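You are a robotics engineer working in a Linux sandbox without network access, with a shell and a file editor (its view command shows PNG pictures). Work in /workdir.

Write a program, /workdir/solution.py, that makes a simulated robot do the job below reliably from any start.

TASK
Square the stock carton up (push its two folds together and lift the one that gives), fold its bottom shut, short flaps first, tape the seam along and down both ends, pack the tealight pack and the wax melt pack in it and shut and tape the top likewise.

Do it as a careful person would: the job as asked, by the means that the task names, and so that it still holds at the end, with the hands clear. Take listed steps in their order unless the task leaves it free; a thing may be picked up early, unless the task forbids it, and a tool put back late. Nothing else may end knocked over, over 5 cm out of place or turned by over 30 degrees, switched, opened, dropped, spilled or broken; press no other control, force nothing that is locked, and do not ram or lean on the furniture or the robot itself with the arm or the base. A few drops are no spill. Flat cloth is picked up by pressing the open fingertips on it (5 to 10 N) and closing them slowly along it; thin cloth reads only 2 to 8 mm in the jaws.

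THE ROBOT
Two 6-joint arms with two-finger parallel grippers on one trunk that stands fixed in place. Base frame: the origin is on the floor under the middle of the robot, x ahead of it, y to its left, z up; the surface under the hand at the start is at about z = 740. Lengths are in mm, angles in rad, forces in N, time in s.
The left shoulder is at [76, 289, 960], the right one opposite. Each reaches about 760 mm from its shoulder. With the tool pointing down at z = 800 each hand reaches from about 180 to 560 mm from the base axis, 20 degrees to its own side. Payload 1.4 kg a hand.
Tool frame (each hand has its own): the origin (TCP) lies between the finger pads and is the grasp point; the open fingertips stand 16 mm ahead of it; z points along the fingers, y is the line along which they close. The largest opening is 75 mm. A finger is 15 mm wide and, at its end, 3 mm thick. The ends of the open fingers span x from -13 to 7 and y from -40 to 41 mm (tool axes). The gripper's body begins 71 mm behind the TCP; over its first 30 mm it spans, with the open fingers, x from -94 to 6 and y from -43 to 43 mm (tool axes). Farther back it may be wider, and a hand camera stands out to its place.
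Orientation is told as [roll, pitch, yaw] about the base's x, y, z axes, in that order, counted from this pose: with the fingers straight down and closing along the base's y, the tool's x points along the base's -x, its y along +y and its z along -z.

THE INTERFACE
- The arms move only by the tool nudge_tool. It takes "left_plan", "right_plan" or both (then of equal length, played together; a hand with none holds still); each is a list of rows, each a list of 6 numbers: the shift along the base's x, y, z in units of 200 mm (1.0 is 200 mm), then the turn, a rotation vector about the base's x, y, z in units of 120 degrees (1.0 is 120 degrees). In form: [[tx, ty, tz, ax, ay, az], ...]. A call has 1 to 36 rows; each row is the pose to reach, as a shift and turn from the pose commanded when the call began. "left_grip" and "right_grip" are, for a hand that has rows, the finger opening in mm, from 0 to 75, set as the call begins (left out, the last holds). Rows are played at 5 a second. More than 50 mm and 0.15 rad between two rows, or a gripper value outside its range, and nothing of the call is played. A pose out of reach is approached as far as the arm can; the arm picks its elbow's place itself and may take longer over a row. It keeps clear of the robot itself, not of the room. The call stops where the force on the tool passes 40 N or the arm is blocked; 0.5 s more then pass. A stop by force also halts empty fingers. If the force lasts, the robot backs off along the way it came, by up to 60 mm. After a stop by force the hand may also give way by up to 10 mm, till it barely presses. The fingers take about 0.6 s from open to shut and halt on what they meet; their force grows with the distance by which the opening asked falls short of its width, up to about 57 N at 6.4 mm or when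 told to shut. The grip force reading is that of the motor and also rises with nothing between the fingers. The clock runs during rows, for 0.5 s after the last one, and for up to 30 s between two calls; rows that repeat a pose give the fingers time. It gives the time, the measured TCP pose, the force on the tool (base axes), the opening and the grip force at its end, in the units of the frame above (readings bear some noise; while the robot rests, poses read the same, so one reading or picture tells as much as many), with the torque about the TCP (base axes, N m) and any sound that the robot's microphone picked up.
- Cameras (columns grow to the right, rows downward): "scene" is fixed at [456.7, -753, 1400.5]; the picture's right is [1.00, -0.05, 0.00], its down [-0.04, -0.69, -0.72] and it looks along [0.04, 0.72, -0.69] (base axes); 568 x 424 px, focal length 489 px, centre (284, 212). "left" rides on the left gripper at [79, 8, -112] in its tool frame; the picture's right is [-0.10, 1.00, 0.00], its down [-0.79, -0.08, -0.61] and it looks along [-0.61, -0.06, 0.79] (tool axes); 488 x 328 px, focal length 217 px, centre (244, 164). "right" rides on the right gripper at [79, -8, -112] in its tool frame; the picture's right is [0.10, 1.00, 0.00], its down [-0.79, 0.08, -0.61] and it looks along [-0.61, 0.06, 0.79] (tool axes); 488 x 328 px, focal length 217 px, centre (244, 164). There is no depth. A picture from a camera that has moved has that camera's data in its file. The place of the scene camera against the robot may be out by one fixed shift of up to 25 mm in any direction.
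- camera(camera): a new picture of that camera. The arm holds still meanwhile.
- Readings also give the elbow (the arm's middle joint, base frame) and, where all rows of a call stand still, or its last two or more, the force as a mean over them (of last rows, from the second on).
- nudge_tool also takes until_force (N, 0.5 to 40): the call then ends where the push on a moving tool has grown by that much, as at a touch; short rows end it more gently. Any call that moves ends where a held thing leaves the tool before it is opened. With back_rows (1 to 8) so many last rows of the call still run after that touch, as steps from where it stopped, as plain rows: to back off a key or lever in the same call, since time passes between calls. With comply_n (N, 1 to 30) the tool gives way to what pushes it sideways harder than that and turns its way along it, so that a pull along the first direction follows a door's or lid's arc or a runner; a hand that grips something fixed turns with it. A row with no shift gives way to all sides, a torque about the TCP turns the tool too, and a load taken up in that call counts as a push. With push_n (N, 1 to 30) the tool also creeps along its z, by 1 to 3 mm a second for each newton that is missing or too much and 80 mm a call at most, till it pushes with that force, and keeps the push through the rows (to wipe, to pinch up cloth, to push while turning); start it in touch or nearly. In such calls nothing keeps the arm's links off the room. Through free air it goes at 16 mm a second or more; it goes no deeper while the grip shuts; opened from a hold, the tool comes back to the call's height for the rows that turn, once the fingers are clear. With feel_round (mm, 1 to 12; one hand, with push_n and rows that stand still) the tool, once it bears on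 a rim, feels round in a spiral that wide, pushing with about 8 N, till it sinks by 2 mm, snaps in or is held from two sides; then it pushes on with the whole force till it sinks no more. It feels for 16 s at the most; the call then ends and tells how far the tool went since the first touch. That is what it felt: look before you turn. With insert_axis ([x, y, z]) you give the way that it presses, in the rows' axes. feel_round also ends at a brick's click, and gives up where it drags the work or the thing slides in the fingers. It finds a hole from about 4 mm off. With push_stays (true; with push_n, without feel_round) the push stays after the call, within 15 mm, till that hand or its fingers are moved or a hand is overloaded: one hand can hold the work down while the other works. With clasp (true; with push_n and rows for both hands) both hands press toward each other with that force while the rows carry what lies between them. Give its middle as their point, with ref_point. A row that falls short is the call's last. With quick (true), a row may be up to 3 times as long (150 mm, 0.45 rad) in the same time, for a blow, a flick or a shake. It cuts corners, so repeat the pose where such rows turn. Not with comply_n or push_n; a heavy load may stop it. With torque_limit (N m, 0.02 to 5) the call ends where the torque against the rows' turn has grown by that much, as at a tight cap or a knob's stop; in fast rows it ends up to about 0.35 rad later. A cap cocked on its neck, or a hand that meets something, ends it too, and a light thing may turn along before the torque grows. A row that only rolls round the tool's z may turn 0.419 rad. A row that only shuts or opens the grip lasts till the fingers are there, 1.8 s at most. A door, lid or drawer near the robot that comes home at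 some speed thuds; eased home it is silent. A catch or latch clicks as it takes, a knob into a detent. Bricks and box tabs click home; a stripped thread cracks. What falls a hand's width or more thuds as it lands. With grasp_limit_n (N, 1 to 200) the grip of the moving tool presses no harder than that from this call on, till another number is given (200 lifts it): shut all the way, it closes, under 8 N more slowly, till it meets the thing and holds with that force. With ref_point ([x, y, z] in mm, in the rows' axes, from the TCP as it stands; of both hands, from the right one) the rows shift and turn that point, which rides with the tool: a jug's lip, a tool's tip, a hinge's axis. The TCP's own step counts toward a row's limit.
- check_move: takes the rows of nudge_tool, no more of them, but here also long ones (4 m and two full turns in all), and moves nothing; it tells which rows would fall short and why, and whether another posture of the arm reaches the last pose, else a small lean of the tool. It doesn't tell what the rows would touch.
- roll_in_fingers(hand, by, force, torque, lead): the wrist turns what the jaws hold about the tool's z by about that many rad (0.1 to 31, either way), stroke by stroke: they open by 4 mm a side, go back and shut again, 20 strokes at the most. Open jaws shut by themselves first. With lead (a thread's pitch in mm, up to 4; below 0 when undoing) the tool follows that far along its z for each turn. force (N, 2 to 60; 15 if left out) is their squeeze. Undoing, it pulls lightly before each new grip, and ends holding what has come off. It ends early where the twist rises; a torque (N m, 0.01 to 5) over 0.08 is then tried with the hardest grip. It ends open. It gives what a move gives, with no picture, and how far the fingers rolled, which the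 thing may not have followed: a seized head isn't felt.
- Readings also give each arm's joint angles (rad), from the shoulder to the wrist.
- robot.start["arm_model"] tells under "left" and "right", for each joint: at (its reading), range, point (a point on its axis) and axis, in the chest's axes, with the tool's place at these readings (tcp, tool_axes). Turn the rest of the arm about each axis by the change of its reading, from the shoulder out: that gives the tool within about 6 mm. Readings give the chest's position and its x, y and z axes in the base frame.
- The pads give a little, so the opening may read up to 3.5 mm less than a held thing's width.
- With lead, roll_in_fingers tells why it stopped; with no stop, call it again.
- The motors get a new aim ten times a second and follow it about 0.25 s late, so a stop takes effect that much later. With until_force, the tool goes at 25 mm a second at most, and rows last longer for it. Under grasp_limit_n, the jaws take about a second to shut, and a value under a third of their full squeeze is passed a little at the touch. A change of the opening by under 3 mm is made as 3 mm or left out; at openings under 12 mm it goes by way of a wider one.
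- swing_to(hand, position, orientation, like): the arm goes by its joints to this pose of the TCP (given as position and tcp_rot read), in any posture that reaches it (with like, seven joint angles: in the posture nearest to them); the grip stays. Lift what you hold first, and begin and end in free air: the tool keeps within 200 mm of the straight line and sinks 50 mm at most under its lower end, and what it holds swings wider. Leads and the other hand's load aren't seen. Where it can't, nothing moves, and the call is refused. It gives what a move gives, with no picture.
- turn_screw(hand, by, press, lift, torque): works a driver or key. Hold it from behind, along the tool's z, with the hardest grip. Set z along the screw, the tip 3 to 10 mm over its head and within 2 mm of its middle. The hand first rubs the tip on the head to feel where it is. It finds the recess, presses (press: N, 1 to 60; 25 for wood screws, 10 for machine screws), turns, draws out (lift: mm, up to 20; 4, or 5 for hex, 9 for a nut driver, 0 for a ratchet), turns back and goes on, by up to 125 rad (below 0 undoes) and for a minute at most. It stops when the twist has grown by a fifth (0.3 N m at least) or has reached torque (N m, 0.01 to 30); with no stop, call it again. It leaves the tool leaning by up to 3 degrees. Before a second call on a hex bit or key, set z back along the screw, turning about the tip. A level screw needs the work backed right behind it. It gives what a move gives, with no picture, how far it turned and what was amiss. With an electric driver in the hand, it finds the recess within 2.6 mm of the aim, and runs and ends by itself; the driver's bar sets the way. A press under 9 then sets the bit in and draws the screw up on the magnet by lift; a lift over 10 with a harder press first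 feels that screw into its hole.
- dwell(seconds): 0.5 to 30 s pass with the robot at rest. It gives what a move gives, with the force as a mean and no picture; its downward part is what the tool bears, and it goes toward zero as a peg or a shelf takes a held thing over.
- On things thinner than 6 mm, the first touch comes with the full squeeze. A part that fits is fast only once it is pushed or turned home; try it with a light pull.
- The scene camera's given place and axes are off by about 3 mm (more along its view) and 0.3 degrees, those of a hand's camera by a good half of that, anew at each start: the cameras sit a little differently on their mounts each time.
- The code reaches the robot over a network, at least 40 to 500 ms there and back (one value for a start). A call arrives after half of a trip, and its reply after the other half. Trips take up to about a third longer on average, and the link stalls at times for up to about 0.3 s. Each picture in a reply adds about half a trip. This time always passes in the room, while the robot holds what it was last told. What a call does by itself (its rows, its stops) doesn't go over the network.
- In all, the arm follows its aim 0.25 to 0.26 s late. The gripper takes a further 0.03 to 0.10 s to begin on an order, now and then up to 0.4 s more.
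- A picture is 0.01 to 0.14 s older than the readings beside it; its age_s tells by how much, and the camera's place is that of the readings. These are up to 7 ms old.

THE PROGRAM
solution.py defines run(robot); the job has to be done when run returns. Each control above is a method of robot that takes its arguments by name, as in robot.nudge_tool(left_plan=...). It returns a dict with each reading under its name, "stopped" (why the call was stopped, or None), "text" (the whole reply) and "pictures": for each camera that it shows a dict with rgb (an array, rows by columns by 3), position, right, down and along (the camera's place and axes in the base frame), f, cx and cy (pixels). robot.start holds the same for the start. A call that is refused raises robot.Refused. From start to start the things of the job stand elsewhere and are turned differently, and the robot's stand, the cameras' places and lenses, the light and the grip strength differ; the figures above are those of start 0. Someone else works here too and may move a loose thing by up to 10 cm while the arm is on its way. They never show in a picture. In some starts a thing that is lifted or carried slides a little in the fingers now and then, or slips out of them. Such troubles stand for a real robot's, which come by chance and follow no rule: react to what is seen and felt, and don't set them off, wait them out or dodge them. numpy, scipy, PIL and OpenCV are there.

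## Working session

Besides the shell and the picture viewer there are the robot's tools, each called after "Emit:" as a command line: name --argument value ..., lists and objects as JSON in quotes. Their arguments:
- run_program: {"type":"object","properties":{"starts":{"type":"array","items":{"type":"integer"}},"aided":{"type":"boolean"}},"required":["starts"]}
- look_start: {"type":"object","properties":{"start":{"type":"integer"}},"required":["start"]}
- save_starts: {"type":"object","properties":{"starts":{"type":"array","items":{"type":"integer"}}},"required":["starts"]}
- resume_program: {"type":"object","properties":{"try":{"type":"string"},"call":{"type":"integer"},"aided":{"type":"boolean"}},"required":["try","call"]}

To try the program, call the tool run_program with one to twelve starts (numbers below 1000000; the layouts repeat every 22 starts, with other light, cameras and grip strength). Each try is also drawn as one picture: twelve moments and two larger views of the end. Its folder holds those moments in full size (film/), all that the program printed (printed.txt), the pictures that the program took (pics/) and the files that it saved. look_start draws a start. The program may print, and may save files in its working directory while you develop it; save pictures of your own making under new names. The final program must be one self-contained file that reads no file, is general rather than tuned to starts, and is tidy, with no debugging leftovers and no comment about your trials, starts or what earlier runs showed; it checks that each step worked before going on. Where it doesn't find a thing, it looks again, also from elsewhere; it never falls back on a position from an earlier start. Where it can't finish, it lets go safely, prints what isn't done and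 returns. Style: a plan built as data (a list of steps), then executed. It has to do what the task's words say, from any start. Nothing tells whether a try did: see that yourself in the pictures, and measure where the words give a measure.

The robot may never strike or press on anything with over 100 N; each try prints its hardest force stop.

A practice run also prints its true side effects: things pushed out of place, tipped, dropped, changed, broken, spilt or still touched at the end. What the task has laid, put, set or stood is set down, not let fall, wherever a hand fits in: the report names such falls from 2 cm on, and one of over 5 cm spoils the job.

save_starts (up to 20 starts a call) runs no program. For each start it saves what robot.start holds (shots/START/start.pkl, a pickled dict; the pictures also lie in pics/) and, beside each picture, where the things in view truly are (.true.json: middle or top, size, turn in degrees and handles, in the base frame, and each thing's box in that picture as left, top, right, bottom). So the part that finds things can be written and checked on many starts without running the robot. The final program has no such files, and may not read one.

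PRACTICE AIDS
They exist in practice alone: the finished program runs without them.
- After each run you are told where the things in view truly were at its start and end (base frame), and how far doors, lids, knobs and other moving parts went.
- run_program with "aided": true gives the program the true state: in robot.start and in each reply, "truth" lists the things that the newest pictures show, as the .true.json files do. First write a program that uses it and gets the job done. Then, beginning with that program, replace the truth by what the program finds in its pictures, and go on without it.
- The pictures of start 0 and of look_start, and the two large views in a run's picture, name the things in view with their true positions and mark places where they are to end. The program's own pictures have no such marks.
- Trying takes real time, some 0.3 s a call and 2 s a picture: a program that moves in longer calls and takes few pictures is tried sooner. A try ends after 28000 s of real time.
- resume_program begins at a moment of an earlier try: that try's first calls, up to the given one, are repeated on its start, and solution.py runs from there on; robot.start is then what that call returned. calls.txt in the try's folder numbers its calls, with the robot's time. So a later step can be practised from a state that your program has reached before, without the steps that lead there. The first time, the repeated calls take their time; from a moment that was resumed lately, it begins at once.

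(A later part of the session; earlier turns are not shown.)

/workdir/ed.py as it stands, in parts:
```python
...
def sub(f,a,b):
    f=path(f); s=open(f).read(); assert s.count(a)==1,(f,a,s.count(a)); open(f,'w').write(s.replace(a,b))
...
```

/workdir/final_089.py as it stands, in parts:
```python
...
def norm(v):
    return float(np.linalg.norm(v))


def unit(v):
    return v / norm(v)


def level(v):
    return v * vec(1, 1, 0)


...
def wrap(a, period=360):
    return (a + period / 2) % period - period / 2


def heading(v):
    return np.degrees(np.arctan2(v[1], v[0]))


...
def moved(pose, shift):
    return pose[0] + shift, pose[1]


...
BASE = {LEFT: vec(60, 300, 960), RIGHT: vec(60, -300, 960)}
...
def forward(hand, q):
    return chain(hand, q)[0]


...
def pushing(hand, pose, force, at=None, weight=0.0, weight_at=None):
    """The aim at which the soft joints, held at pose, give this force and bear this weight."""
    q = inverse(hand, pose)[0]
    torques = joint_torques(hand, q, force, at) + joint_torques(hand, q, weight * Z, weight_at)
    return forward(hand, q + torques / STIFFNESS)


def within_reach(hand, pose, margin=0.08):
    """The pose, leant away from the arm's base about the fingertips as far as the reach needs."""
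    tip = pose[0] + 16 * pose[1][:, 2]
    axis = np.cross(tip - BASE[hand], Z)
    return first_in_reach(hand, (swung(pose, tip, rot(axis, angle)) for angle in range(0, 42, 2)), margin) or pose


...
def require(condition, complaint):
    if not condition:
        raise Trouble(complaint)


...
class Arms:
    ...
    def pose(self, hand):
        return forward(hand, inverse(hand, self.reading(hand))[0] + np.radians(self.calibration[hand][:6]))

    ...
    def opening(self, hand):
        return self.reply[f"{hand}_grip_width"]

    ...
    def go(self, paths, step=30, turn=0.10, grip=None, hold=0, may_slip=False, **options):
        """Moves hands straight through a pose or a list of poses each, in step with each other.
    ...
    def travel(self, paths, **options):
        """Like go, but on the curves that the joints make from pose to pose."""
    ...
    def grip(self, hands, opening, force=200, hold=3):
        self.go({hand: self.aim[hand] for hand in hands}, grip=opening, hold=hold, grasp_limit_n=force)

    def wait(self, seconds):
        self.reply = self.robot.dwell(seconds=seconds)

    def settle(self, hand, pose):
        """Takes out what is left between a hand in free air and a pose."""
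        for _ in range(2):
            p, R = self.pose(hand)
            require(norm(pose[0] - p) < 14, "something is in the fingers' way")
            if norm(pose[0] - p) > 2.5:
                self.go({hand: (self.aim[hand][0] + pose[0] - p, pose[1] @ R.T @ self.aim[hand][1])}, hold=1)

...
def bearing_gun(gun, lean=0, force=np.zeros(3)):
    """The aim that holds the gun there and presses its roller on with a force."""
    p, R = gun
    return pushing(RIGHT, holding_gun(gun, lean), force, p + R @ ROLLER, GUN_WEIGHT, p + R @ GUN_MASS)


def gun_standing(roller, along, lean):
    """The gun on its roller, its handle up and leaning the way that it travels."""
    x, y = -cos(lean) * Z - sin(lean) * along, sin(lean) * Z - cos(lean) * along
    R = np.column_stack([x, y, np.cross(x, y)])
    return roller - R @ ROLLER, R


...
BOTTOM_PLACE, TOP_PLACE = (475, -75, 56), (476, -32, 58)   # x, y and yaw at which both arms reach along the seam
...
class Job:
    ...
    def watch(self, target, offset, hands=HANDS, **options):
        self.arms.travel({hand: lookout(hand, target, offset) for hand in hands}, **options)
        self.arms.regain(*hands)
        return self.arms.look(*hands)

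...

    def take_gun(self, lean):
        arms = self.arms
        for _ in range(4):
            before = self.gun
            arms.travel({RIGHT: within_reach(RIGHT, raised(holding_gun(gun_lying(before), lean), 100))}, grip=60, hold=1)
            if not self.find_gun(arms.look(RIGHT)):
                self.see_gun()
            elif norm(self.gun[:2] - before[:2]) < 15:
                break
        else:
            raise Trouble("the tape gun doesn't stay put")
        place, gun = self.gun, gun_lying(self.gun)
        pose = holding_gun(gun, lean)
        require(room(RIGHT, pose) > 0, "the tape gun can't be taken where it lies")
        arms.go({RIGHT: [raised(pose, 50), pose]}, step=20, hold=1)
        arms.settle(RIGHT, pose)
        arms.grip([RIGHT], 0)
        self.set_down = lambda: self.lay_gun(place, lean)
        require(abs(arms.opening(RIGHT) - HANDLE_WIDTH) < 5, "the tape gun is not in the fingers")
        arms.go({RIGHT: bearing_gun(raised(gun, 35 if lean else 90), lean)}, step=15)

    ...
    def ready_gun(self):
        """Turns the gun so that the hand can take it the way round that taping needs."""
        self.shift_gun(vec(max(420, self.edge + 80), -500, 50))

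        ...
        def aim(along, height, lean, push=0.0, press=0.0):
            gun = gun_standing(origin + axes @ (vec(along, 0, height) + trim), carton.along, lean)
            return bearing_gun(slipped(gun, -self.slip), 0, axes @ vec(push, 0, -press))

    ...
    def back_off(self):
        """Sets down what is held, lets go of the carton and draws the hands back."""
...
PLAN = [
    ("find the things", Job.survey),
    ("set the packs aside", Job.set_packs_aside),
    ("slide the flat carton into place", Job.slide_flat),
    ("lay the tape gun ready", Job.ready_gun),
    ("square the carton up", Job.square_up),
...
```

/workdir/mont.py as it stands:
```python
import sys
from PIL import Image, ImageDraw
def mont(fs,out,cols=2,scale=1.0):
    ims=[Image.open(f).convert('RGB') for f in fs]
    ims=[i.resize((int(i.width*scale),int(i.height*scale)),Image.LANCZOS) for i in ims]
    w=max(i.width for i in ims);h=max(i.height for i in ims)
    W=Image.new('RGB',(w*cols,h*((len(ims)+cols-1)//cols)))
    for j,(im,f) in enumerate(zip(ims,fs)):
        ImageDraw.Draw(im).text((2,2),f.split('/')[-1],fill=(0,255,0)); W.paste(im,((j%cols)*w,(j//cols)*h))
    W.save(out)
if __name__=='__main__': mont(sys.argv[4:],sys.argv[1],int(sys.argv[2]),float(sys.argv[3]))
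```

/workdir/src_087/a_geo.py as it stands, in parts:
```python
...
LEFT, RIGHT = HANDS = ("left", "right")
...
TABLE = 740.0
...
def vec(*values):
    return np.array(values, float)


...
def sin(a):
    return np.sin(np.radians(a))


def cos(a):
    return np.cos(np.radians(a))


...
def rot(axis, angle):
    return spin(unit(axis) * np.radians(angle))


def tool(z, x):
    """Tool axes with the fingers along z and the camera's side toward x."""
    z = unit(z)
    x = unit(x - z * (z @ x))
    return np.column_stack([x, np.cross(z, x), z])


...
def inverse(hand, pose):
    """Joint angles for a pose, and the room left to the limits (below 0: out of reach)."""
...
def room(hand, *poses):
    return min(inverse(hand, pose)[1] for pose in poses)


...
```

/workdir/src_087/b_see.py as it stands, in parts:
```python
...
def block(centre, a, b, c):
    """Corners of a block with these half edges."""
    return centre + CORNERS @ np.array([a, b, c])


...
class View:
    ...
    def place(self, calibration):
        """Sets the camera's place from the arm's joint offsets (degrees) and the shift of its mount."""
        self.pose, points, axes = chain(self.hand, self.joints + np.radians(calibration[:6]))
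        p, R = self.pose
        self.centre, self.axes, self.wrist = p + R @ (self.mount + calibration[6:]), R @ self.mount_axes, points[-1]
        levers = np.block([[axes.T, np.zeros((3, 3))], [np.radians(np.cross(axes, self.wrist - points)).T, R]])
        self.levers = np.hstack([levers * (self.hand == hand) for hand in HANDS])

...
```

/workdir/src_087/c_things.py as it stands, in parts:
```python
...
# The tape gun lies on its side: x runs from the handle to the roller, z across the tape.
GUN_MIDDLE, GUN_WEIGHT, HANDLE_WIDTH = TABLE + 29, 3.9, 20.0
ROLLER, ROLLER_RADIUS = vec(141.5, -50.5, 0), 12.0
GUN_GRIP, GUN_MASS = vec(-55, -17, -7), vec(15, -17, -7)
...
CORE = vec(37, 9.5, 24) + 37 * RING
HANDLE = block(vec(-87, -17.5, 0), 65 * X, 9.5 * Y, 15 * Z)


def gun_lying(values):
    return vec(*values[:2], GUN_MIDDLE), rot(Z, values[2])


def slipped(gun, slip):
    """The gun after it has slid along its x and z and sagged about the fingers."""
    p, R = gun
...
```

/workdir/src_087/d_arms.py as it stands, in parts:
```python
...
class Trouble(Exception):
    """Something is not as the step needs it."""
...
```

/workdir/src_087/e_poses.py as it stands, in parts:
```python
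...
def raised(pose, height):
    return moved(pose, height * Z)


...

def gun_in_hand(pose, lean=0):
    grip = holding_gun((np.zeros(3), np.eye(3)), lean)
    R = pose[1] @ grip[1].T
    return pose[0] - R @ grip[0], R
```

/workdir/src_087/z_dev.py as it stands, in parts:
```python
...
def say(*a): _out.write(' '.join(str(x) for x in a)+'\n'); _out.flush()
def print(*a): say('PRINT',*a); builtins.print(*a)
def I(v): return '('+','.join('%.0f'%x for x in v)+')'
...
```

```bash
cd /workdir && cat src/z_dev.py src/y_truth.py; cat mk.sh sm.sh; sed -n 355,374p runs/089_start270/calls.txt; ls runs/089_start270/pics/*.png | tail -32 | xargs -n1 basename | tr '\n' ' '; ls runs/075_start219/pics/*.png | tail -32 | xargs -n1 basename | tr '\n' ' '; cat runs/075_start219/printed.txt
```

```text
# ================= dev harness
import pickle, sys, time, re, builtins, traceback, os
np.set_printoptions(precision=1,suppress=True,linewidth=200)
_out=open('out.txt','w'); _log=[]; _states={}; _calls=[0]; _truth={}; _job=[None]; _rows=[]
def say(*a): _out.write(' '.join(str(x) for x in a)+'\n'); _out.flush()
def print(*a): say('PRINT',*a); builtins.print(*a)
def I(v): return '('+','.join('%.0f'%x for x in v)+')'
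def where():
    f=sys._getframe(2)
    while f and (f.f_code.co_name in('go','travel','grip','settle','watch','roll','shut','_go','look','_look','along_top','along_end','<listcomp>')): f=f.f_back
    return f'{f.f_code.co_name}:{f.f_lineno}'
class Counted:
    def __init__(s,r): s.r=r; s.start=r.start; s.Refused=r.Refused
    def __getattr__(s,k):
        def call(**a):
            _calls[0]+=1; r=getattr(s.r,k)(**a)
            if k=='camera': s.pic=r
            return r
        return call
def extra(s,w):
    T={t['name']:t for t in s.reply.get('truth') or []}; j=_job[0]
    if not T or not j.carton or not j.carton.standing: return ''
    C=true_carton(list(T.values())); o=''
    if w.startswith(('draw_tape','carry_back')):
        c=j.carton; A=np.column_stack([c.along,c.away,Z]); p,R=gun_in_hand(s.pose(RIGHT)); x=A.T@R[:,0]
        o=f" read{I(A.T@(p+R@ROLLER-c.top))}{np.degrees(np.arctan2(-x[0],-x[2])):.0f}"; g=T.get('blue tape gun')
        if g and C:
            t=c.changed(place=C['c'],yaw=wrap(C['yaw'],180)); A=np.column_stack([t.along,t.away,Z]); d=A.T@(vec(*g['centre'])-g['handles'][0])
            lean=np.degrees(np.arctan2(-d[0],-d[2]))-10.8; R=gun_standing(0*X,X,lean)[1]; r=A.T@(vec(*g['centre'])-C['c']-54.5*Z)+R@ROLLER
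            o+=f" true{I(r)}{lean:.0f} tilt{g['tilt']}"
    if C and w.startswith(('draw_tape','hold_down','crease','fold_top','fold_long','leave','push_short','put_in')):
        f=lambda v:'/'.join('-' if x is None else '%.0f'%x for x in v)
        o+=f" box{I(C['c'][:2])}{wrap(C['yaw'],180):.0f} a{C['a']:.0f} {f(C['up'] if C['R'][2,2]>0 else C['lo'])}"
    return o
_go0=Arms.go
def _go(s,paths,*a,**k):
    w=where()
    for h,p in paths.items():
        m=min(inverse(h,x)[1] for x in (p if isinstance(p,list) else [p]))
        if m<0: say('  !! reach',w,h,'%.2f'%m,[np.round(inverse(h,x)[0],2).tolist() for x in (p if isinstance(p,list) else [p]) if inverse(h,x)[1]==m][:1])
    s.where=w; s.stops=[]
    try: return _go0(s,paths,*a,**k)
    finally:
        o=f"{w} c{_calls[0]} t{s.reply['time_s']:.0f}"
        for h in paths: o+=f" |{h[0].upper()}{I(s.pose(h)[0])} e{I(s.pose(h)[0]-s.aim[h][0])} F{I(s.reply[h+'_force'])} w{s.opening(h):.1f}/{s.squeeze(h):.0f}"
        try: o+=extra(s,w)
        except Exception as e: o+=' ?'+repr(e)[:40]
        if s.stops and not s.reply['stopped']: o+=' brushed '+','.join(s.stops)
        say('  .',o,' '.join(l[:170] for l in s.reply['text'].split('\n') if not re.match(r'(left_|right_|time_s|chest|left joints|right joints|stops so far)',l)))
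Arms.go=_go
_play0=Arms.play
def _play(s,*a):
    r=_play0(s,*a)
    if r: s.stops.append(r[11:30])
    return r
Arms.play=_play
_look0=Arms.look
def _look(s,*hands):
    out=[]; w=where(); _truth.clear()
    for h in hands:
        out+=_look0(s,h); r=s.robot.pic
        for t in r.get('truth') or []: _truth[t['name']]=t
        p=dict(r['pictures'][h]); p['rgb']=cv2.imencode('.png',np.asarray(p['rgb'],np.uint8))[1]
        _log.append(dict(cam=h,where=w,call=_calls[0],pic=p,read=s.reading(h),w=s.opening(h),cal=s.calibration[h].copy(),truth=r.get('truth')))
    return out
if not os.environ.get('DRY'): Arms.look=_look
def truth_line():
    C=true_carton(list(_truth.values())) if _truth else None
    if C is None: return ''
    f=lambda v:'/'.join('-' if x is None else '%.0f'%x for x in v)
    return f"TRUE {I(C['c'])} yaw {C['yaw']:.0f} up {I(100*C['R'][:,2])} a {C['a']:.0f} top {f(C['up'])} bot {f(C['lo'])}"
_fc0=find_carton
def find_carton(views,expected):
    c,q=_fc0(views,expected)
    say(f" carton #{len(_log)-1} {sys._getframe(1).f_code.co_name[:4]} q{q:.2f} {I(c.centre)} yaw {c.yaw:.0f} skew {c.skew:.0f} {I(c.flaps)}",truth_line()); return c,q
_fit0=fit
def fit(views,model,guess,spread,*a,**k):
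    r=_fit0(views,model,guess,spread,*a,**k)
    if sys._getframe(1).f_code.co_name=='confirm_carton': say(f" conf #{len(_log)-1} q{r[1]:.2f} {I(r[0]-guess)}",truth_line())
    return r
_pf0=Pack.find
def _pf(s,views):
    v,q=locate(views,s.model,s.values,vec(30,30,30),pitch=15); ok=_pf0(s,views); t=_truth.get(s.name)
    say(f" {s.name} #{len(_log)-1} q{q:.2f} {I(v)}",t and f"TRUE {I(t['centre'])} {t['yaw']} tilt {t['tilt']}"); return ok
if not os.environ.get('DRY'): Pack.find=_pf
_sa0=Pack.sits_at
def _sa(s,v,seat):
    ok=_sa0(s,v,seat); t=_truth.get(s.name); say(f" seat #{len(_log)-1} {ok}",t and I(v.pose[1].T@(t['centre']-v.pose[0]))); return ok
Pack.sits_at=_sa
_fg0=Job.find_gun
def _fg(s,views):
    v,q=locate(views,gun_model,[None]*3 if s.gun is None else s.gun,vec(30,30,15),360,15); t=_truth.get('blue tape gun')
    say(f" gun #{len(_log)-1} q{q:.2f} {I(v)}",t and f"TRUE {I(t['centre'])} {t['yaw']} tilt {t['tilt']}"); return _fg0(s,views)
if not os.environ.get('DRY'): Job.find_gun=_fg
_ss0=Job.see_slip
def _ss(s,lean):
    _ss0(s,lean); v=View(RIGHT,s.arms.robot.pic['pictures'][RIGHT],s.arms.reading(RIGHT),s.arms.opening(RIGHT),s.arms.calibration[RIGHT]); held=gun_in_hand(v.pose,lean); t=_truth.get('blue tape gun')
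    say(f" slip #{len(_log)-1} {I(s.slip)} q{fit([v],lambda x:gun_parts(slipped(held,x)),s.slip,vec(6,4,10))[1]:.2f}",t and f"TRUE centre {I(held[1].T@(t['centre']-held[0]))} handle {I(held[1].T@(t['handles'][0]-held[0]))} tilt {t['tilt']}")
if not os.environ.get('DRY'): Job.see_slip=_ss
_tc0=tape_cover
def tape_cover(views,carton):
    r=_tc0(views,carton); say(' tape',np.round(r,2).tolist(),[(n,{k:v for k,v in t.items() if k not in('name','box')}) for n,t in _truth.items() if 'tape' in n and 'gun' not in n]); return [1,1,1] if TRUST_TAPE else r
def dump(j):
    a=j.arms; c=j.carton
    return pickle.dumps(dict(arms={k:getattr(a,k) for k in('calibration','slack','sent','aim','adrift','asked')},reply={k:v for k,v in a.reply.items() if k not in('pictures','truth')},job={k:getattr(j,k) for k in('gun','gun_home','edge')},
        packs={n:dict(p.__dict__) for n,p in j.packs.items()},carton=c and (c.values,c.standing,c.lower),calls=_calls[0]))
def load(j,b):
    d=pickle.loads(b); j.arms.__dict__.update(d['arms']); j.__dict__.update(d['job']); j.carton=Carton(*d['carton']); j.arms.reply=d['reply']; _calls[0]=d['calls']
    for n,p in j.packs.items(): p.__dict__.update(d['packs'][n])
def save(): pickle.dump(_log,open('log.pkl','wb')); pickle.dump(_states,open('states.pkl','wb'))
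def wrapped(i,name,step):
    def f(job,*a):
        if RESUME and _job[0] is None: load(job,pickle.load(open(f'/workdir/runs/{RESUME[0]}/states.pkl','rb'))[RESUME[1]])
        _job[0]=job; _states.setdefault(i,dump(job)); save()
        say(f"== {i} {name} call {_calls[0]} t{job.arms.reply['time_s']:.0f} real {time.time()-_t0:.0f} cpu {time.process_time():.0f}")
        step(job,*a)
        if i==0:
            say(' cal',job.arms.calibration,'edge',job.edge); T={t['name']:t for e in _log for t in e['truth'] or []}
            if T:
                C=true_carton(list(T.values())); say(' err carton',I(job.carton.centre-C['c']),'%.1f'%wrap(job.carton.yaw-C['yaw']),*[(I(v[:2]-vec(*T[n]['centre'][:2])),round(float(wrap(v[2]-T[n]['yaw'],180)),1)) for n,v in [(p.name,p.values) for p in job.packs.values()]+[('blue tape gun',job.gun)] if n in T])
    return f
_run0=run; _t0=time.time()
def run(robot):
    steps=[(n,wrapped(i,n,s),*a) for i,(n,s,*a) in enumerate(PLAN)]
    PLAN[:]=steps[RESUME[1] if RESUME else 0:LAST+1]
    try: _run0(Counted(robot))
    except Exception: say(traceback.format_exc()); raise
    finally:
        if _job[0]: _states.setdefault(LAST+1,dump(_job[0]))
        save(); say('== end call',_calls[0],'real %.0f'%(time.time()-_t0))
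RESUME=None; LAST=99; TRUST_TAPE=True

def true_carton(things):
    T={t['name'].replace('stock carton ',''):t for t in things}
    al=[T[n]['now'] for n in('left wall','right wall') if n in T]+[180-T[n]['now'] for n in('back wall',) if n in T]
    a=al[0] if al else 88; up=[T.get(f'{k} top flap',{}).get('now') for k in('right','left','front','back')]; lo=[T.get(f'{k} bottom flap',{}).get('now') for k in('right','left','front','back')]
    parts=carton_parts(a-90,[x or 0 for x in up],[x or 0 for x in lo]); P=[];Q=[]
    for i,k in enumerate(('right','left','front','back')):
        for j,nm in enumerate(('stock carton' if k=='front' else k+' wall',k+' top flap',k+' bottom flap')):
            if nm in T: P.append(parts[3*i+j].mean(0));Q.append(T[nm]['centre'])
    if len(P)<3: return None
    P=np.array(P);Q=np.array(Q,float)
    if np.linalg.svd(P-P.mean(0))[1][1]<30: return None
    R=Rotation.align_vectors(Q-Q.mean(0),P-P.mean(0))[0].as_matrix(); c=Q.mean(0)-R@P.mean(0)
    return dict(c=c,R=R,a=a,up=up,lo=lo,parts=[p@R.T+c for p in parts],err=np.abs(P@R.T+c-Q).max(),yaw=wrap(heading(R[:,0])+90))
#!/bin/bash
# mk.sh final | mk.sh ['python overrides']
cd /workdir
if [ "$1" = final ]; then cat src/[a-i]_*.py > solution.py; else (cat src/[a-i]_*.py src/y_truth.py src/z_dev.py; echo "$1") > solution.py; fi
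python3 -m py_compile solution.py
#!/bin/bash
# sm.sh RUN : one summary per start
for d in /workdir/runs/$1*; do echo "$(basename $d) $(grep -E '^== end' $d/out.txt) tape $(grep -E '^ tape' $d/out.txt | sed -E 's/ tape //; s/ \[\]//; s/, /,/g' | tr '\n' ' ') slip $(grep -E '^ slip' $d/out.txt | sed -E 's/ slip #[0-9]+ //; s/ TRUE.*//; s/ q0//' | tr '\n' ' ')"; grep -E '!!|Error' $d/out.txt | cut -c1-100 | sort -u | head -4; done
355 732.0 s camera
356 734.2 s nudge_tool
357 735.3 s nudge_tool
358 737.2 s nudge_tool
359 739.4 s nudge_tool
360 746.0 s nudge_tool
361 747.3 s nudge_tool
362 749.3 s nudge_tool
363 750.6 s nudge_tool
364 753.9 s nudge_tool
365 754.9 s swing_to
366 755.8 s swing_to
367 756.0 s camera
368 756.3 s camera
369 758.5 s nudge_tool
370 758.8 s camera
371 761.2 s nudge_tool
372 766.2 s nudge_tool
373 773.2 s nudge_tool
374 773.4 s camera
405_right.png 418_left.png 419_right.png 421_left.png 425_right.png 427_right.png 429_right.png 431_right.png 433_right.png 440_left.png 441_right.png 443_left.png 447_right.png 449_right.png 451_right.png 453_right.png 456_right.png 462_left.png 463_right.png 465_left.png 469_right.png 471_right.png 473_right.png 476_right.png 478_right.png 484_left.png 485_right.png 487_right.png 489_right.png 491_right.png 493_right.png 495_right.png 255_left.png 256_right.png 258_left.png 259_right.png 267_left.png 268_right.png 270_left.png 275_right.png 277_right.png 279_right.png 281_right.png 284_right.png 290_left.png 291_right.png 293_left.png 298_right.png 300_right.png 302_right.png 304_right.png 306_right.png 313_left.png 314_right.png 316_left.png 320_right.png 322_right.png 325_right.png 327_right.png 329_right.png 335_left.png 336_right.png 338_right.png 341_right.png Could not set the packs aside: stopped in row 4 (left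 hand): the held thing left the tool; the commanded pose is now the measured one
Could not tape the bottom: stopped in row 8 (right hand): the held thing left the tool; the commanded pose is now the measured one
Could not tape the bottom: the tape gun is not to be seen
Could not tape the bottom: the tape gun is not to be seen
Could not tape the bottom: the tape gun is not to be seen
Not done: tape the bottom; lay the carton on its side; stand it on its bottom; spread the top's short flaps; pack the tealight pack; pack the wax melt pack; fold the top's short flaps; fold the top's long flaps; tape the top; put the tape gun back
```

```bash
cd /workdir && P=runs/089_start270/pics; Q=runs/075_start219/pics; python3 mont.py v/a.png 3 1.0 $P/425_right.png $P/427_right.png $P/429_right.png $P/431_right.png $P/433_right.png $Q/275_right.png $Q/277_right.png $Q/279_right.png $Q/281_right.png; grep -h -E "seal:|take_gun:|carry_back:|lay_gun:" runs/088_start255/out.txt | cut -c1-150 | tail -22
```

```text
  . lay_gun:1136 c202 t427 |R(391,-562,760) e(-2,-2,-0) F(-2,1,2) w21.8/59 
  . lay_gun:1137 c203 t429 |R(392,-562,760) e(-2,-2,-0) F(-1,1,2) w59.8/0 
  . lay_gun:1139 c204 t430 |R(392,-562,861) e(-1,-2,-1) F(0,1,-3) w59.8/0 
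  . take_gun:1106 c355 t753 |R(394,-565,864) e(1,-4,2) F(-5,4,-1) w60.1/0 
  . take_gun:1116 c357 t756 |R(391,-561,762) e(-2,-0,0) F(1,-3,-0) w60.1/0 
  . take_gun:1118 c358 t758 |R(390,-561,761) e(-3,-0,-1) F(-1,1,2) w21.8/59 
  . take_gun:1121 c359 t760 |R(393,-566,852) e(-8,-7,-12) F(-3,4,-7) w21.8/59 
  . seal:1610 c360 t768 |R(678,-126,1109) e(2,1,-39) F(-5,-0,-6) w21.8/59 
  . carry_back:1605 c389 t831 |R(322,87,1117) e(-1,-0,-46) F(3,4,-6) w21.8/59 read(191,2,69)11 true(188,6,58)11 tilt89 
  . carry_back:1606 c390 t836 |R(680,-128,1108) e(4,-1,-40) F(-18,-2,-8) w21.8/59 read(-168,-2,67)-6 true(-168,3,63)-7 tilt89 
  . lay_gun:1132 c391 t843 |R(391,-563,872) e(-10,-4,-13) F(5,-4,-4) w21.8/59 
  . lay_gun:1136 c393 t846 |R(391,-564,762) e(-2,-3,2) F(-4,2,3) w21.8/59 
  . lay_gun:1137 c394 t848 |R(391,-564,761) e(-2,-3,1) F(-1,0,3) w59.8/0 
  . lay_gun:1139 c395 t850 |R(392,-563,861) e(-1,-3,-1) F(0,1,-3) w59.8/0 
  . take_gun:1106 c414 t886 |R(397,-564,862) e(3,-3,-0) F(-6,7,-2) w60.3/0 
  . take_gun:1116 c416 t888 |R(397,-560,763) e(0,-1,1) F(-1,-0,1) w60.3/0 
  . take_gun:1118 c417 t890 |R(397,-560,762) e(-0,-0,-0) F(-2,2,2) w21.8/59 
  . take_gun:1121 c418 t892 |R(400,-562,797) e(-6,-2,-11) F(0,-1,-6) w21.8/59 
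  . lay_gun:1132 c419 t895 |R(439,-574,811) e(-15,4,-18) F(-10,6,-3) w21.8/59 
  . lay_gun:1136 c421 t898 |R(426,-570,761) e(-10,1,-4) F(-1,1,4) w21.8/59 
  . lay_gun:1137 c422 t899 |R(430,-573,762) e(-6,-1,-3) F(-2,2,2) w59.8/0 
  . lay_gun:1139 c423 t901 |R(436,-575,864) e(-1,-3,-3) F(0,1,-2) w59.8/0 
```

View /workdir/v/a.png

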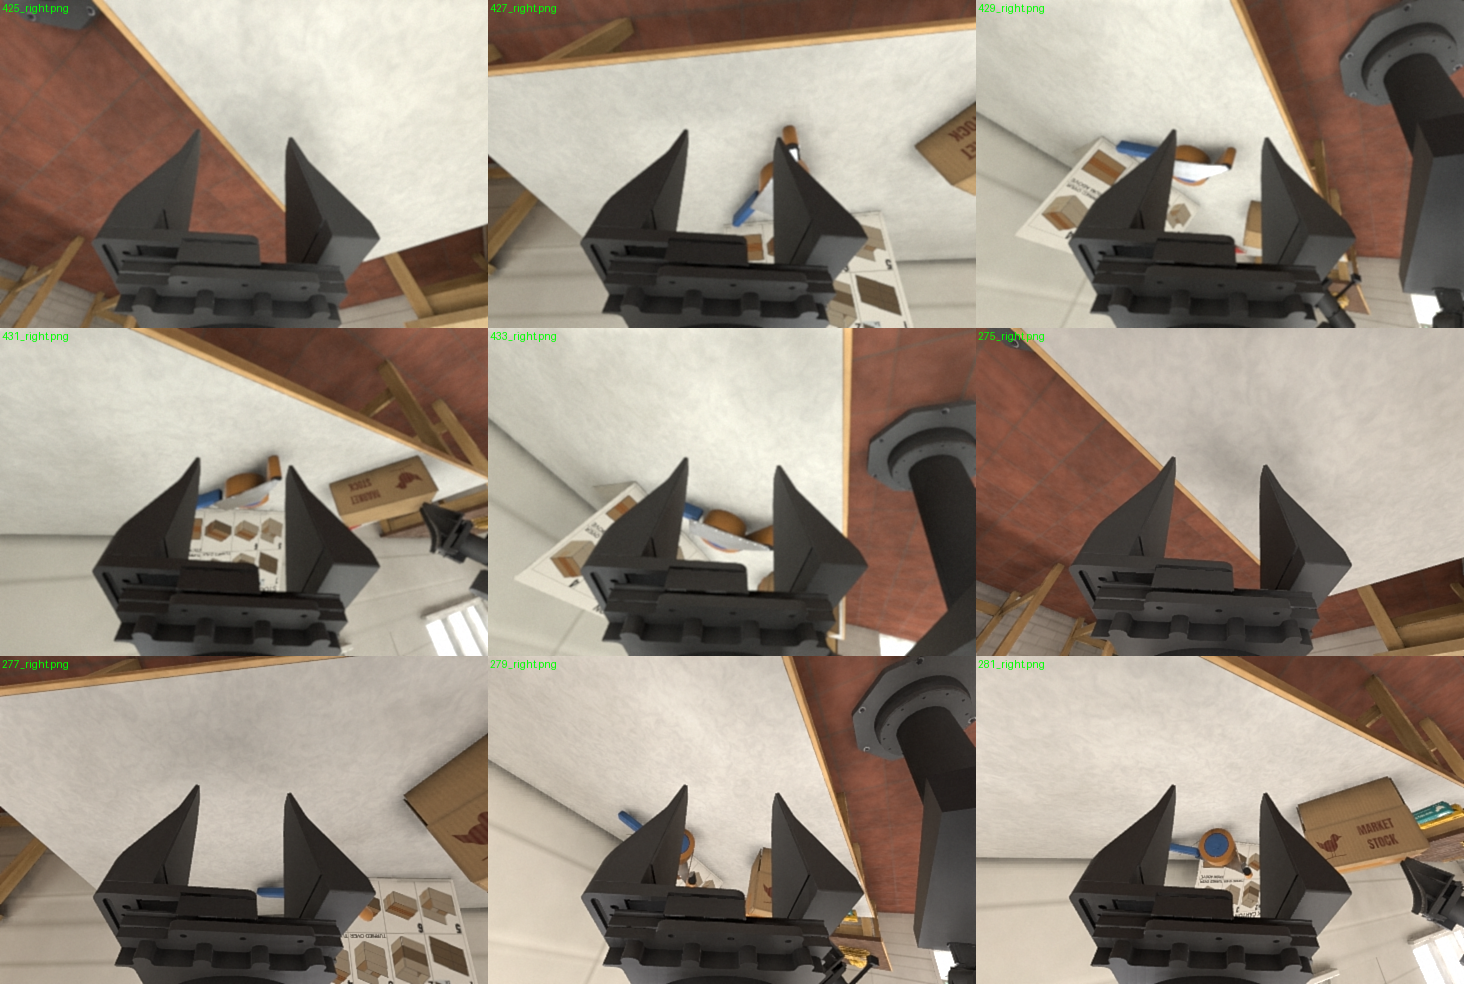

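```bash
cd /workdir && grep -H "left the tool" runs/0[6-8]*/printed.txt | sed -E 's/runs\///; s/\/printed.txt//; s/: the held thing.*//' ; echo; grep -H -B1 "PRINT.*right hand.*left the tool" runs/0[6-8]*/out.txt | grep -v PRINT | grep -v '^--' | cut -c1-130; ls -d runs/0[6-8]* | wc -l
```

```text
064_start0:Could not fold the bottom's short flaps: stopped in row 20 (right hand)
064_start0:Could not pack the tealight pack: stopped in row 5 (left hand)
065_start2:Could not fold the bottom's short flaps: stopped in row 1 (right hand)
065_start5:Could not pack the wax melt pack: stopped in row 4 (left hand)
065_start8:Could not pack the tealight pack: stopped in row 14 (left hand)
066_start8:Could not pack the tealight pack: stopped in row 14 (left hand)
067_start5:Could not pack the wax melt pack: stopped in row 4 (left hand)
068_start11:Could not tape the top: stopped in row 6 (right hand)
068_start14:Could not pack the wax melt pack: stopped in row 4 (left hand)
070_start17:Could not lay the tape gun ready: stopped in row 8 (right hand)
070_start19:Could not pack the tealight pack: stopped in row 4 (left hand)
075_start219:Could not set the packs aside: stopped in row 4 (left hand)
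075_start219:Could not tape the bottom: stopped in row 8 (right hand)
078_start208:Could not set the packs aside: stopped in row 20 (left hand)
084_start220:Could not lay the tape gun ready: stopped in row 4 (right hand)
084_start222:Could not set the packs aside: stopped in row 4 (left hand)
084_start222:Could not tape the top: stopped in row 7 (right hand)
084_start225:Could not set the packs aside: stopped in row 4 (left hand)
087_start250:Could not tape the bottom: stopped in row 26 (right hand)
087_start251:Could not put the tape gun back: stopped in row 3 (right hand)
088_start260:Could not pack the wax melt pack: stopped in row 5 (left hand)
088_start265:Could not pack the tealight pack: stopped in row 3 (left hand)
089_start270:Could not tape the top: stopped in row 27 (right hand)

runs/064_start0/out.txt-  . push_short_flaps:1264 c127 t244 |L(421,30,893) e(0,0,0) F(-1,-0,1) w75.0/0 box(430,-73)2 a87 160/124/-
runs/065_start2/out.txt-  . fold_bottom_short_flaps:1298 c129 t224 |L(430,77,904) e(0,0,0) F(1,0,-1) w74.6/0 stopped in row 1 (rig
runs/068_start11/out.txt-  . take_gun:1105 c438 t794 |R(392,-558,840) e(0,0,0) F(-0,-0,1) w0.0/37 stopped in row 6 (right hand): t
runs/070_start17/out.txt-  . lay_gun:1116 c55 t109 |R(409,-575,818) e(0,0,0) F(0,0,1) w0.0/40 stopped in row 8 (right hand): the h
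runs/084_start220/out.txt-  . take_gun:1118 c78 t130 |R(464,-527,813) e(0,0,0) F(0,-0,-0) w0.0/44 stopped in row 4 (right hand): t
runs/084_start222/out.txt-  . take_gun:1118 c411 t820 |R(402,-562,839) e(0,0,0) F(1,0,-1) w0.0/46 stopped in row 7 (right hand): t
runs/087_start250/out.txt-  . lay_gun:1132 c191 t366 |R(490,-534,919) e(0,0,0) F(1,0,1) w0.0/44 stopped in row 26 (right hand): th
runs/087_start251/out.txt-  . take_gun:1121 c412 t876 |R(406,-565,809) e(0,0,0) F(0,-0,0) w0.0/43 stopped in row 3 (right hand): t
132
```

```bash
cd /workdir && cat ed.py && python3 - <<'E'
from ed import *
sub('c','''GUN_MIDDLE, GUN_WEIGHT, HANDLE_WIDTH = TABLE + 29, 3.9, 20.0
''','''GUN_WEIGHT, HANDLE_WIDTH = 3.9, 20.0
''')
sub('c','''HANDLE = block(vec(-87, -17.5, 0), 65 * X, 9.5 * Y, 15 * Z)


def gun_lying(values):
    return vec(*values[:2], GUN_MIDDLE), rot(Z, values[2])
''','''HANDLE = block(vec(-87, -17.5, 0), 65 * X, 9.5 * Y, 15 * Z)
# How it rests, as its roll, the rise of its nose and the height of its middle.
ON_PLATE, FALLEN = (0, 0, 29), [(90, 7, 45), (180, 0, 27), (-90, 21.5, 48)]


def gun_lying(values, rest=ON_PLATE):
    roll, rise, height = rest
    return vec(*values[:2], TABLE + height), rot(Z, values[2]) @ rot(Y, -rise) @ rot(X, roll)
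''')
sub('e','''def gun_in_hand(pose, lean=0):''','''def gun_fetch(values, rest, spot):
    """Hand poses that take the gun however it rests and leave it at a spot, tipped toward its plate; and its new place."""
    roll = rest[0]
    tipped = (roll - np.copysign(65, roll), 7, 46) if roll else rest

    def on_handle(gun, lean, cant, side):
        p, R = gun
        axes = R @ rot(X, cant - roll)
        return p + R @ vec(-55, -17.5, 0) + 3 * axes[:, 2], axes @ tool(sin(lean) * X - cos(lean) * Z, side * X)

    def in_reach(pose):
        return room(RIGHT, pose, raised(pose, 60)) > 0.06

    slants = sorted(itertools.product(range(-45, 46, 15), range(-30, 31, 10), (-1, 1)), key=lambda s: np.hypot(s[0], 2 * s[1]))
    for slant in slants:
        grasp = on_handle(gun_lying(values, rest), *slant)
        for yaw in (0, 45, -45, 90, -90, 135, -135) * in_reach(grasp):
            release = on_handle(gun_lying(vec(*spot, yaw), tipped), slant[0], 0, slant[2])
            if in_reach(release):
                return grasp, release, vec(*spot, yaw)
    raise Trouble("the tape gun is out of reach")


def gun_in_hand(pose, lean=0):''')
E
cat > tf.py <<'E'
import glob
exec(''.join(open(f).read() for f in sorted(glob.glob('src/[a-i]_*.py'))).replace('* in_reach(grasp)','* bool(in_reach(grasp))'))
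np.set_printoptions(precision=2,suppress=True,linewidth=200)
for rest in [ON_PLATE]+FALLEN:
  print(rest)
  for r in (400,550,620,680,740):
    o=''
    for yaw in range(-180,180,30):
        try:
            g,rl,pl=gun_fetch(vec(60+r,-300,yaw),rest,(480,-470))
            dq=np.degrees(inverse(RIGHT,rl)[0]-inverse(RIGHT,g)[0])
            o+=f" {np.degrees(np.arccos(-g[1][2,2])):2.0f}>{np.degrees(np.arccos(-rl[1][2,2])):2.0f}y{pl[2]:<4.0f}"
        except Trouble: o+=' '+'-'*10
    print(r,o)
E
python3 tf.py; grep -n GUN_MIDDLE src/*.py
```

```text
import glob
def path(f): return glob.glob('/workdir/src/'+f+'*')[0]
def sub(f,a,b):
    f=path(f); s=open(f).read(); assert s.count(a)==1,(f,a,s.count(a)); open(f,'w').write(s.replace(a,b))
def span(f,a,b,new):
    f=path(f); s=open(f).read(); assert s.count(a)==1,(f,a,s.count(a)); i=s.index(a); j=s.index(b,i); open(f,'w').write(s[:i]+new+s[j:])
(0, 0, 29)
400   0> 0y45    0> 0y45    0> 0y45    0> 0y0     0> 0y0     0> 0y0     0> 0y0     0> 0y0     0> 0y0     0> 0y0     0> 0y45    0> 0y45  
550  45>45y90   30>30y45   31>30y45   10> 0y0     0> 0y45   15>15y0    15>15y0    15>15y0    15>15y45   20> 0y0    31>30y45   31>30y45  
620  ---------- 46>45y90   36>30y45   20> 0y0    18>15y45   30>30y0    30>30y0    30>30y0    20> 0y45   30> 0y0    41>30y90   48>45y90  
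680  ---------- ---------- ---------- ---------- 36>30y45   45>45y0    45>45y0    46>45y0    33>15y45   ---------- ---------- ----------
740  ---------- ---------- ---------- ---------- ---------- 52>45y0    ---------- ---------- ---------- ---------- ---------- ----------
(90, 7, 45)
400   8>64y45    7>65y45    7>65y45    7>65y0     7>65y0     7>65y0     7>65y0     7>65y0     7>65y0     7>65y0     7>65y45    7>65y45  
550  38>67y90   38>67y90   25>65y90   12>65y0     7>65y45    7>65y0     7>65y0     7>65y0     7>65y45   12>65y0    25>65y90   38>67y90  
620  ---------- 46>67y90   30>65y45   31>65y0    24>68y45   24>68y0    22>68y0    24>68y0    24>68y45   31>65y0    30>65y45   46>67y90  
680  ---------- ---------- ---------- ---------- 31>65y45   38>72y0    37>72y0    38>72y0    31>65y45   ---------- ---------- ----------
740  ---------- ---------- ---------- ---------- ---------- 55>78y-45  52>78y-45  55>78y-45  ---------- ---------- ---------- ----------
(180, 0, 27)
400   0>65y90    0>65y90    0>65y90    0>65y0     0>65y0     0>65y0     0>65y0     0>65y0     0>65y0     0>65y0     0>65y90    0>65y90  
550  45>67y90   31>65y90   31>65y90   20>65y0    15>68y90   15>68y0    15>68y0    15>68y0     0>65y90   10>65y0    30>65y90   30>65y90  
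620  ---------- 48>67y90   41>65y45   30>65y0    20>65y90   30>72y0    30>72y0    30>72y0    18>68y90   20>65y0    36>65y90   46>67y90  
680  ---------- ---------- ---------- ---------- 33>68y90   46>78y-45  45>78y-45  45>78y-45  36>72y90   ---------- ---------- ----------
740  ---------- ---------- ---------- ---------- ---------- ---------- ---------- 52>78y-45  ---------- ---------- ---------- ----------
(-90, 21.5, 48)
400   8>65y-135 12>64y-90   6>64y-90  21>65y-45  21>65y-45  21>65y-45  21>65y-45  21>65y-45  21>65y-45  21>65y-45   6>64y-90  12>64y-90 
550  ---------- 34>67y135  25>67y-90  12>64y-45  21>65y-45  21>65y-45  21>65y-45  21>65y-45  21>65y-45  12>64y-45  25>67y-90  34>67y135 
620  ---------- ---------- 34>67y-90  36>65y-45  24>65y-135 36>68y-45  36>68y-45  36>68y-45  24>65y-135 36>65y-45  34>67y-90  ----------
680  ---------- ---------- ---------- ---------- 55>72y-45  38>68y-45  36>68y-45  38>68y-45  55>72y-45  ---------- ---------- ----------
740  ---------- ---------- ---------- ---------- ---------- 66>78y0    51>72y-45  66>78y0    ---------- ---------- ---------- ----------
```

```bash
cd /workdir && python3 - <<'E'
from ed import *
sub('e','''        grasp = on_handle(gun_lying(values, rest), *slant)
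        for yaw in (0, 45, -45, 90, -90, 135, -135) * in_reach(grasp):
''','''        grasp = on_handle(gun_lying(values, rest), *slant)
        for yaw in (0, 45, -45, 90, -90, 135, -135) if in_reach(grasp) else ():
''')
sub('f','''    def take_gun(self, lean):
''','''    def fetch_gun(self, rest):
        """Brings a gun that has fallen within easy reach, and a quarter turn nearer to lying on its plate."""
        arms = self.arms
        grasp, release, place = gun_fetch(self.gun, rest, (max(480, self.edge + 130), -470))
        arms.travel({RIGHT: [within_reach(RIGHT, raised(grasp, 160)), raised(grasp, 60)]}, grip=70)
        arms.go({RIGHT: grasp}, step=15, hold=1)
        arms.settle(RIGHT, grasp)
        arms.grip([RIGHT], 0)
        require(arms.opening(RIGHT) > 15, "the tape gun is not in the fingers")
        arms.travel({RIGHT: [pushing(RIGHT, raised(pose, 60), GUN_WEIGHT * Z) for pose in (grasp, release)]}, step=20, turn=0.1)
        arms.go({RIGHT: release}, step=10, hold=1)
        arms.grip([RIGHT], 50)
        self.gun = place
        arms.go({RIGHT: [moved(release, up * Z - 60 * release[1][:, 2]) for up in (0, 90)]}, step=15)

    def take_gun(self, lean):
''')
E
cat > drop_test.py <<'E'
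SEARCH=[((720,-450),(-280,0,320,0)),((700,-100),(-270,200,300,0)),((450,50),(-100,330,300,0))]
def true_gun():
    t=_truth.get('blue tape gun')
    if not t: return None
    d=vec(*t['centre'])-t['handles'][0]; tilt=t['tilt']
    rest=ON_PLATE if tilt<40 else FALLEN[1] if tilt>140 else FALLEN[0] if d[2]>22 else FALLEN[2]
    R=gun_lying(vec(0,0,0),rest)[1]; v=vec(*t['centre'][:2],wrap(heading(d)-heading(R@vec(87,17,0))))
    say(' GUN',I(t['centre']),'r %.0f'%norm(level(t['centre']-BASE[RIGHT])),'tilt',tilt,'d',I(d),'rest',rest,'yaw %.0f'%v[2]); return v,rest
def drop_test(job,x,y,yaw):
    arms=job.arms; rng=np.random.default_rng(int(arms.reply['time_s']*1000))
    if getattr(job,'tested',0): return
    job.tested=1
    for k in range(3):
        job.ready_gun(); job.take_gun(0); carton=job.carton
        start = bearing_gun(gun_standing(carton.top - 170 * carton.along + 70 * Z, carton.along, -5))
        a,b=inverse(RIGHT,arms.aim[RIGHT])[0],inverse(RIGHT,start)[0]; f=rng.uniform(0.25,1)
        arms.travel({RIGHT:forward(RIGHT,a+(b-a)*f)},step=25,turn=0.1)
        say(' DROP %.2f'%f,I(gun_in_hand(arms.pose(RIGHT))[0]))
        arms.grip([RIGHT],75); job.set_down=None; arms.wait(1.0); job.back_off()
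        found=None
        for spot,offset in SEARCH:
            job.watch(vec(*spot,TABLE),offset,[RIGHT]); found=true_gun() or found
        require(found,'lost')
        for _ in range(4):
            job.gun,rest=found
            for offset in [(-170,-30,300,0),(-170,230,290,0)]:
                out=unit(level(vec(*job.gun[:2],0)-BASE[RIGHT]))
                job.watch(gun_lying(job.gun)[0],offset if job.gun[0]<650 else (offset[0]-100,*offset[1:]),[RIGHT]); found=true_gun() or found
            job.gun,rest=found
            if rest==ON_PLATE and norm(level(vec(*job.gun[:2],0)-BASE[RIGHT]))<520 and abs(job.gun[2])<70: break
            job.fetch_gun(rest); found=job.gun,rest
PLAN[8]=('drop test',drop_test,*BOTTOM_PLACE); LAST=8
E
./mk.sh "$(cat drop_test.py)"
```

```text
(no output)
```

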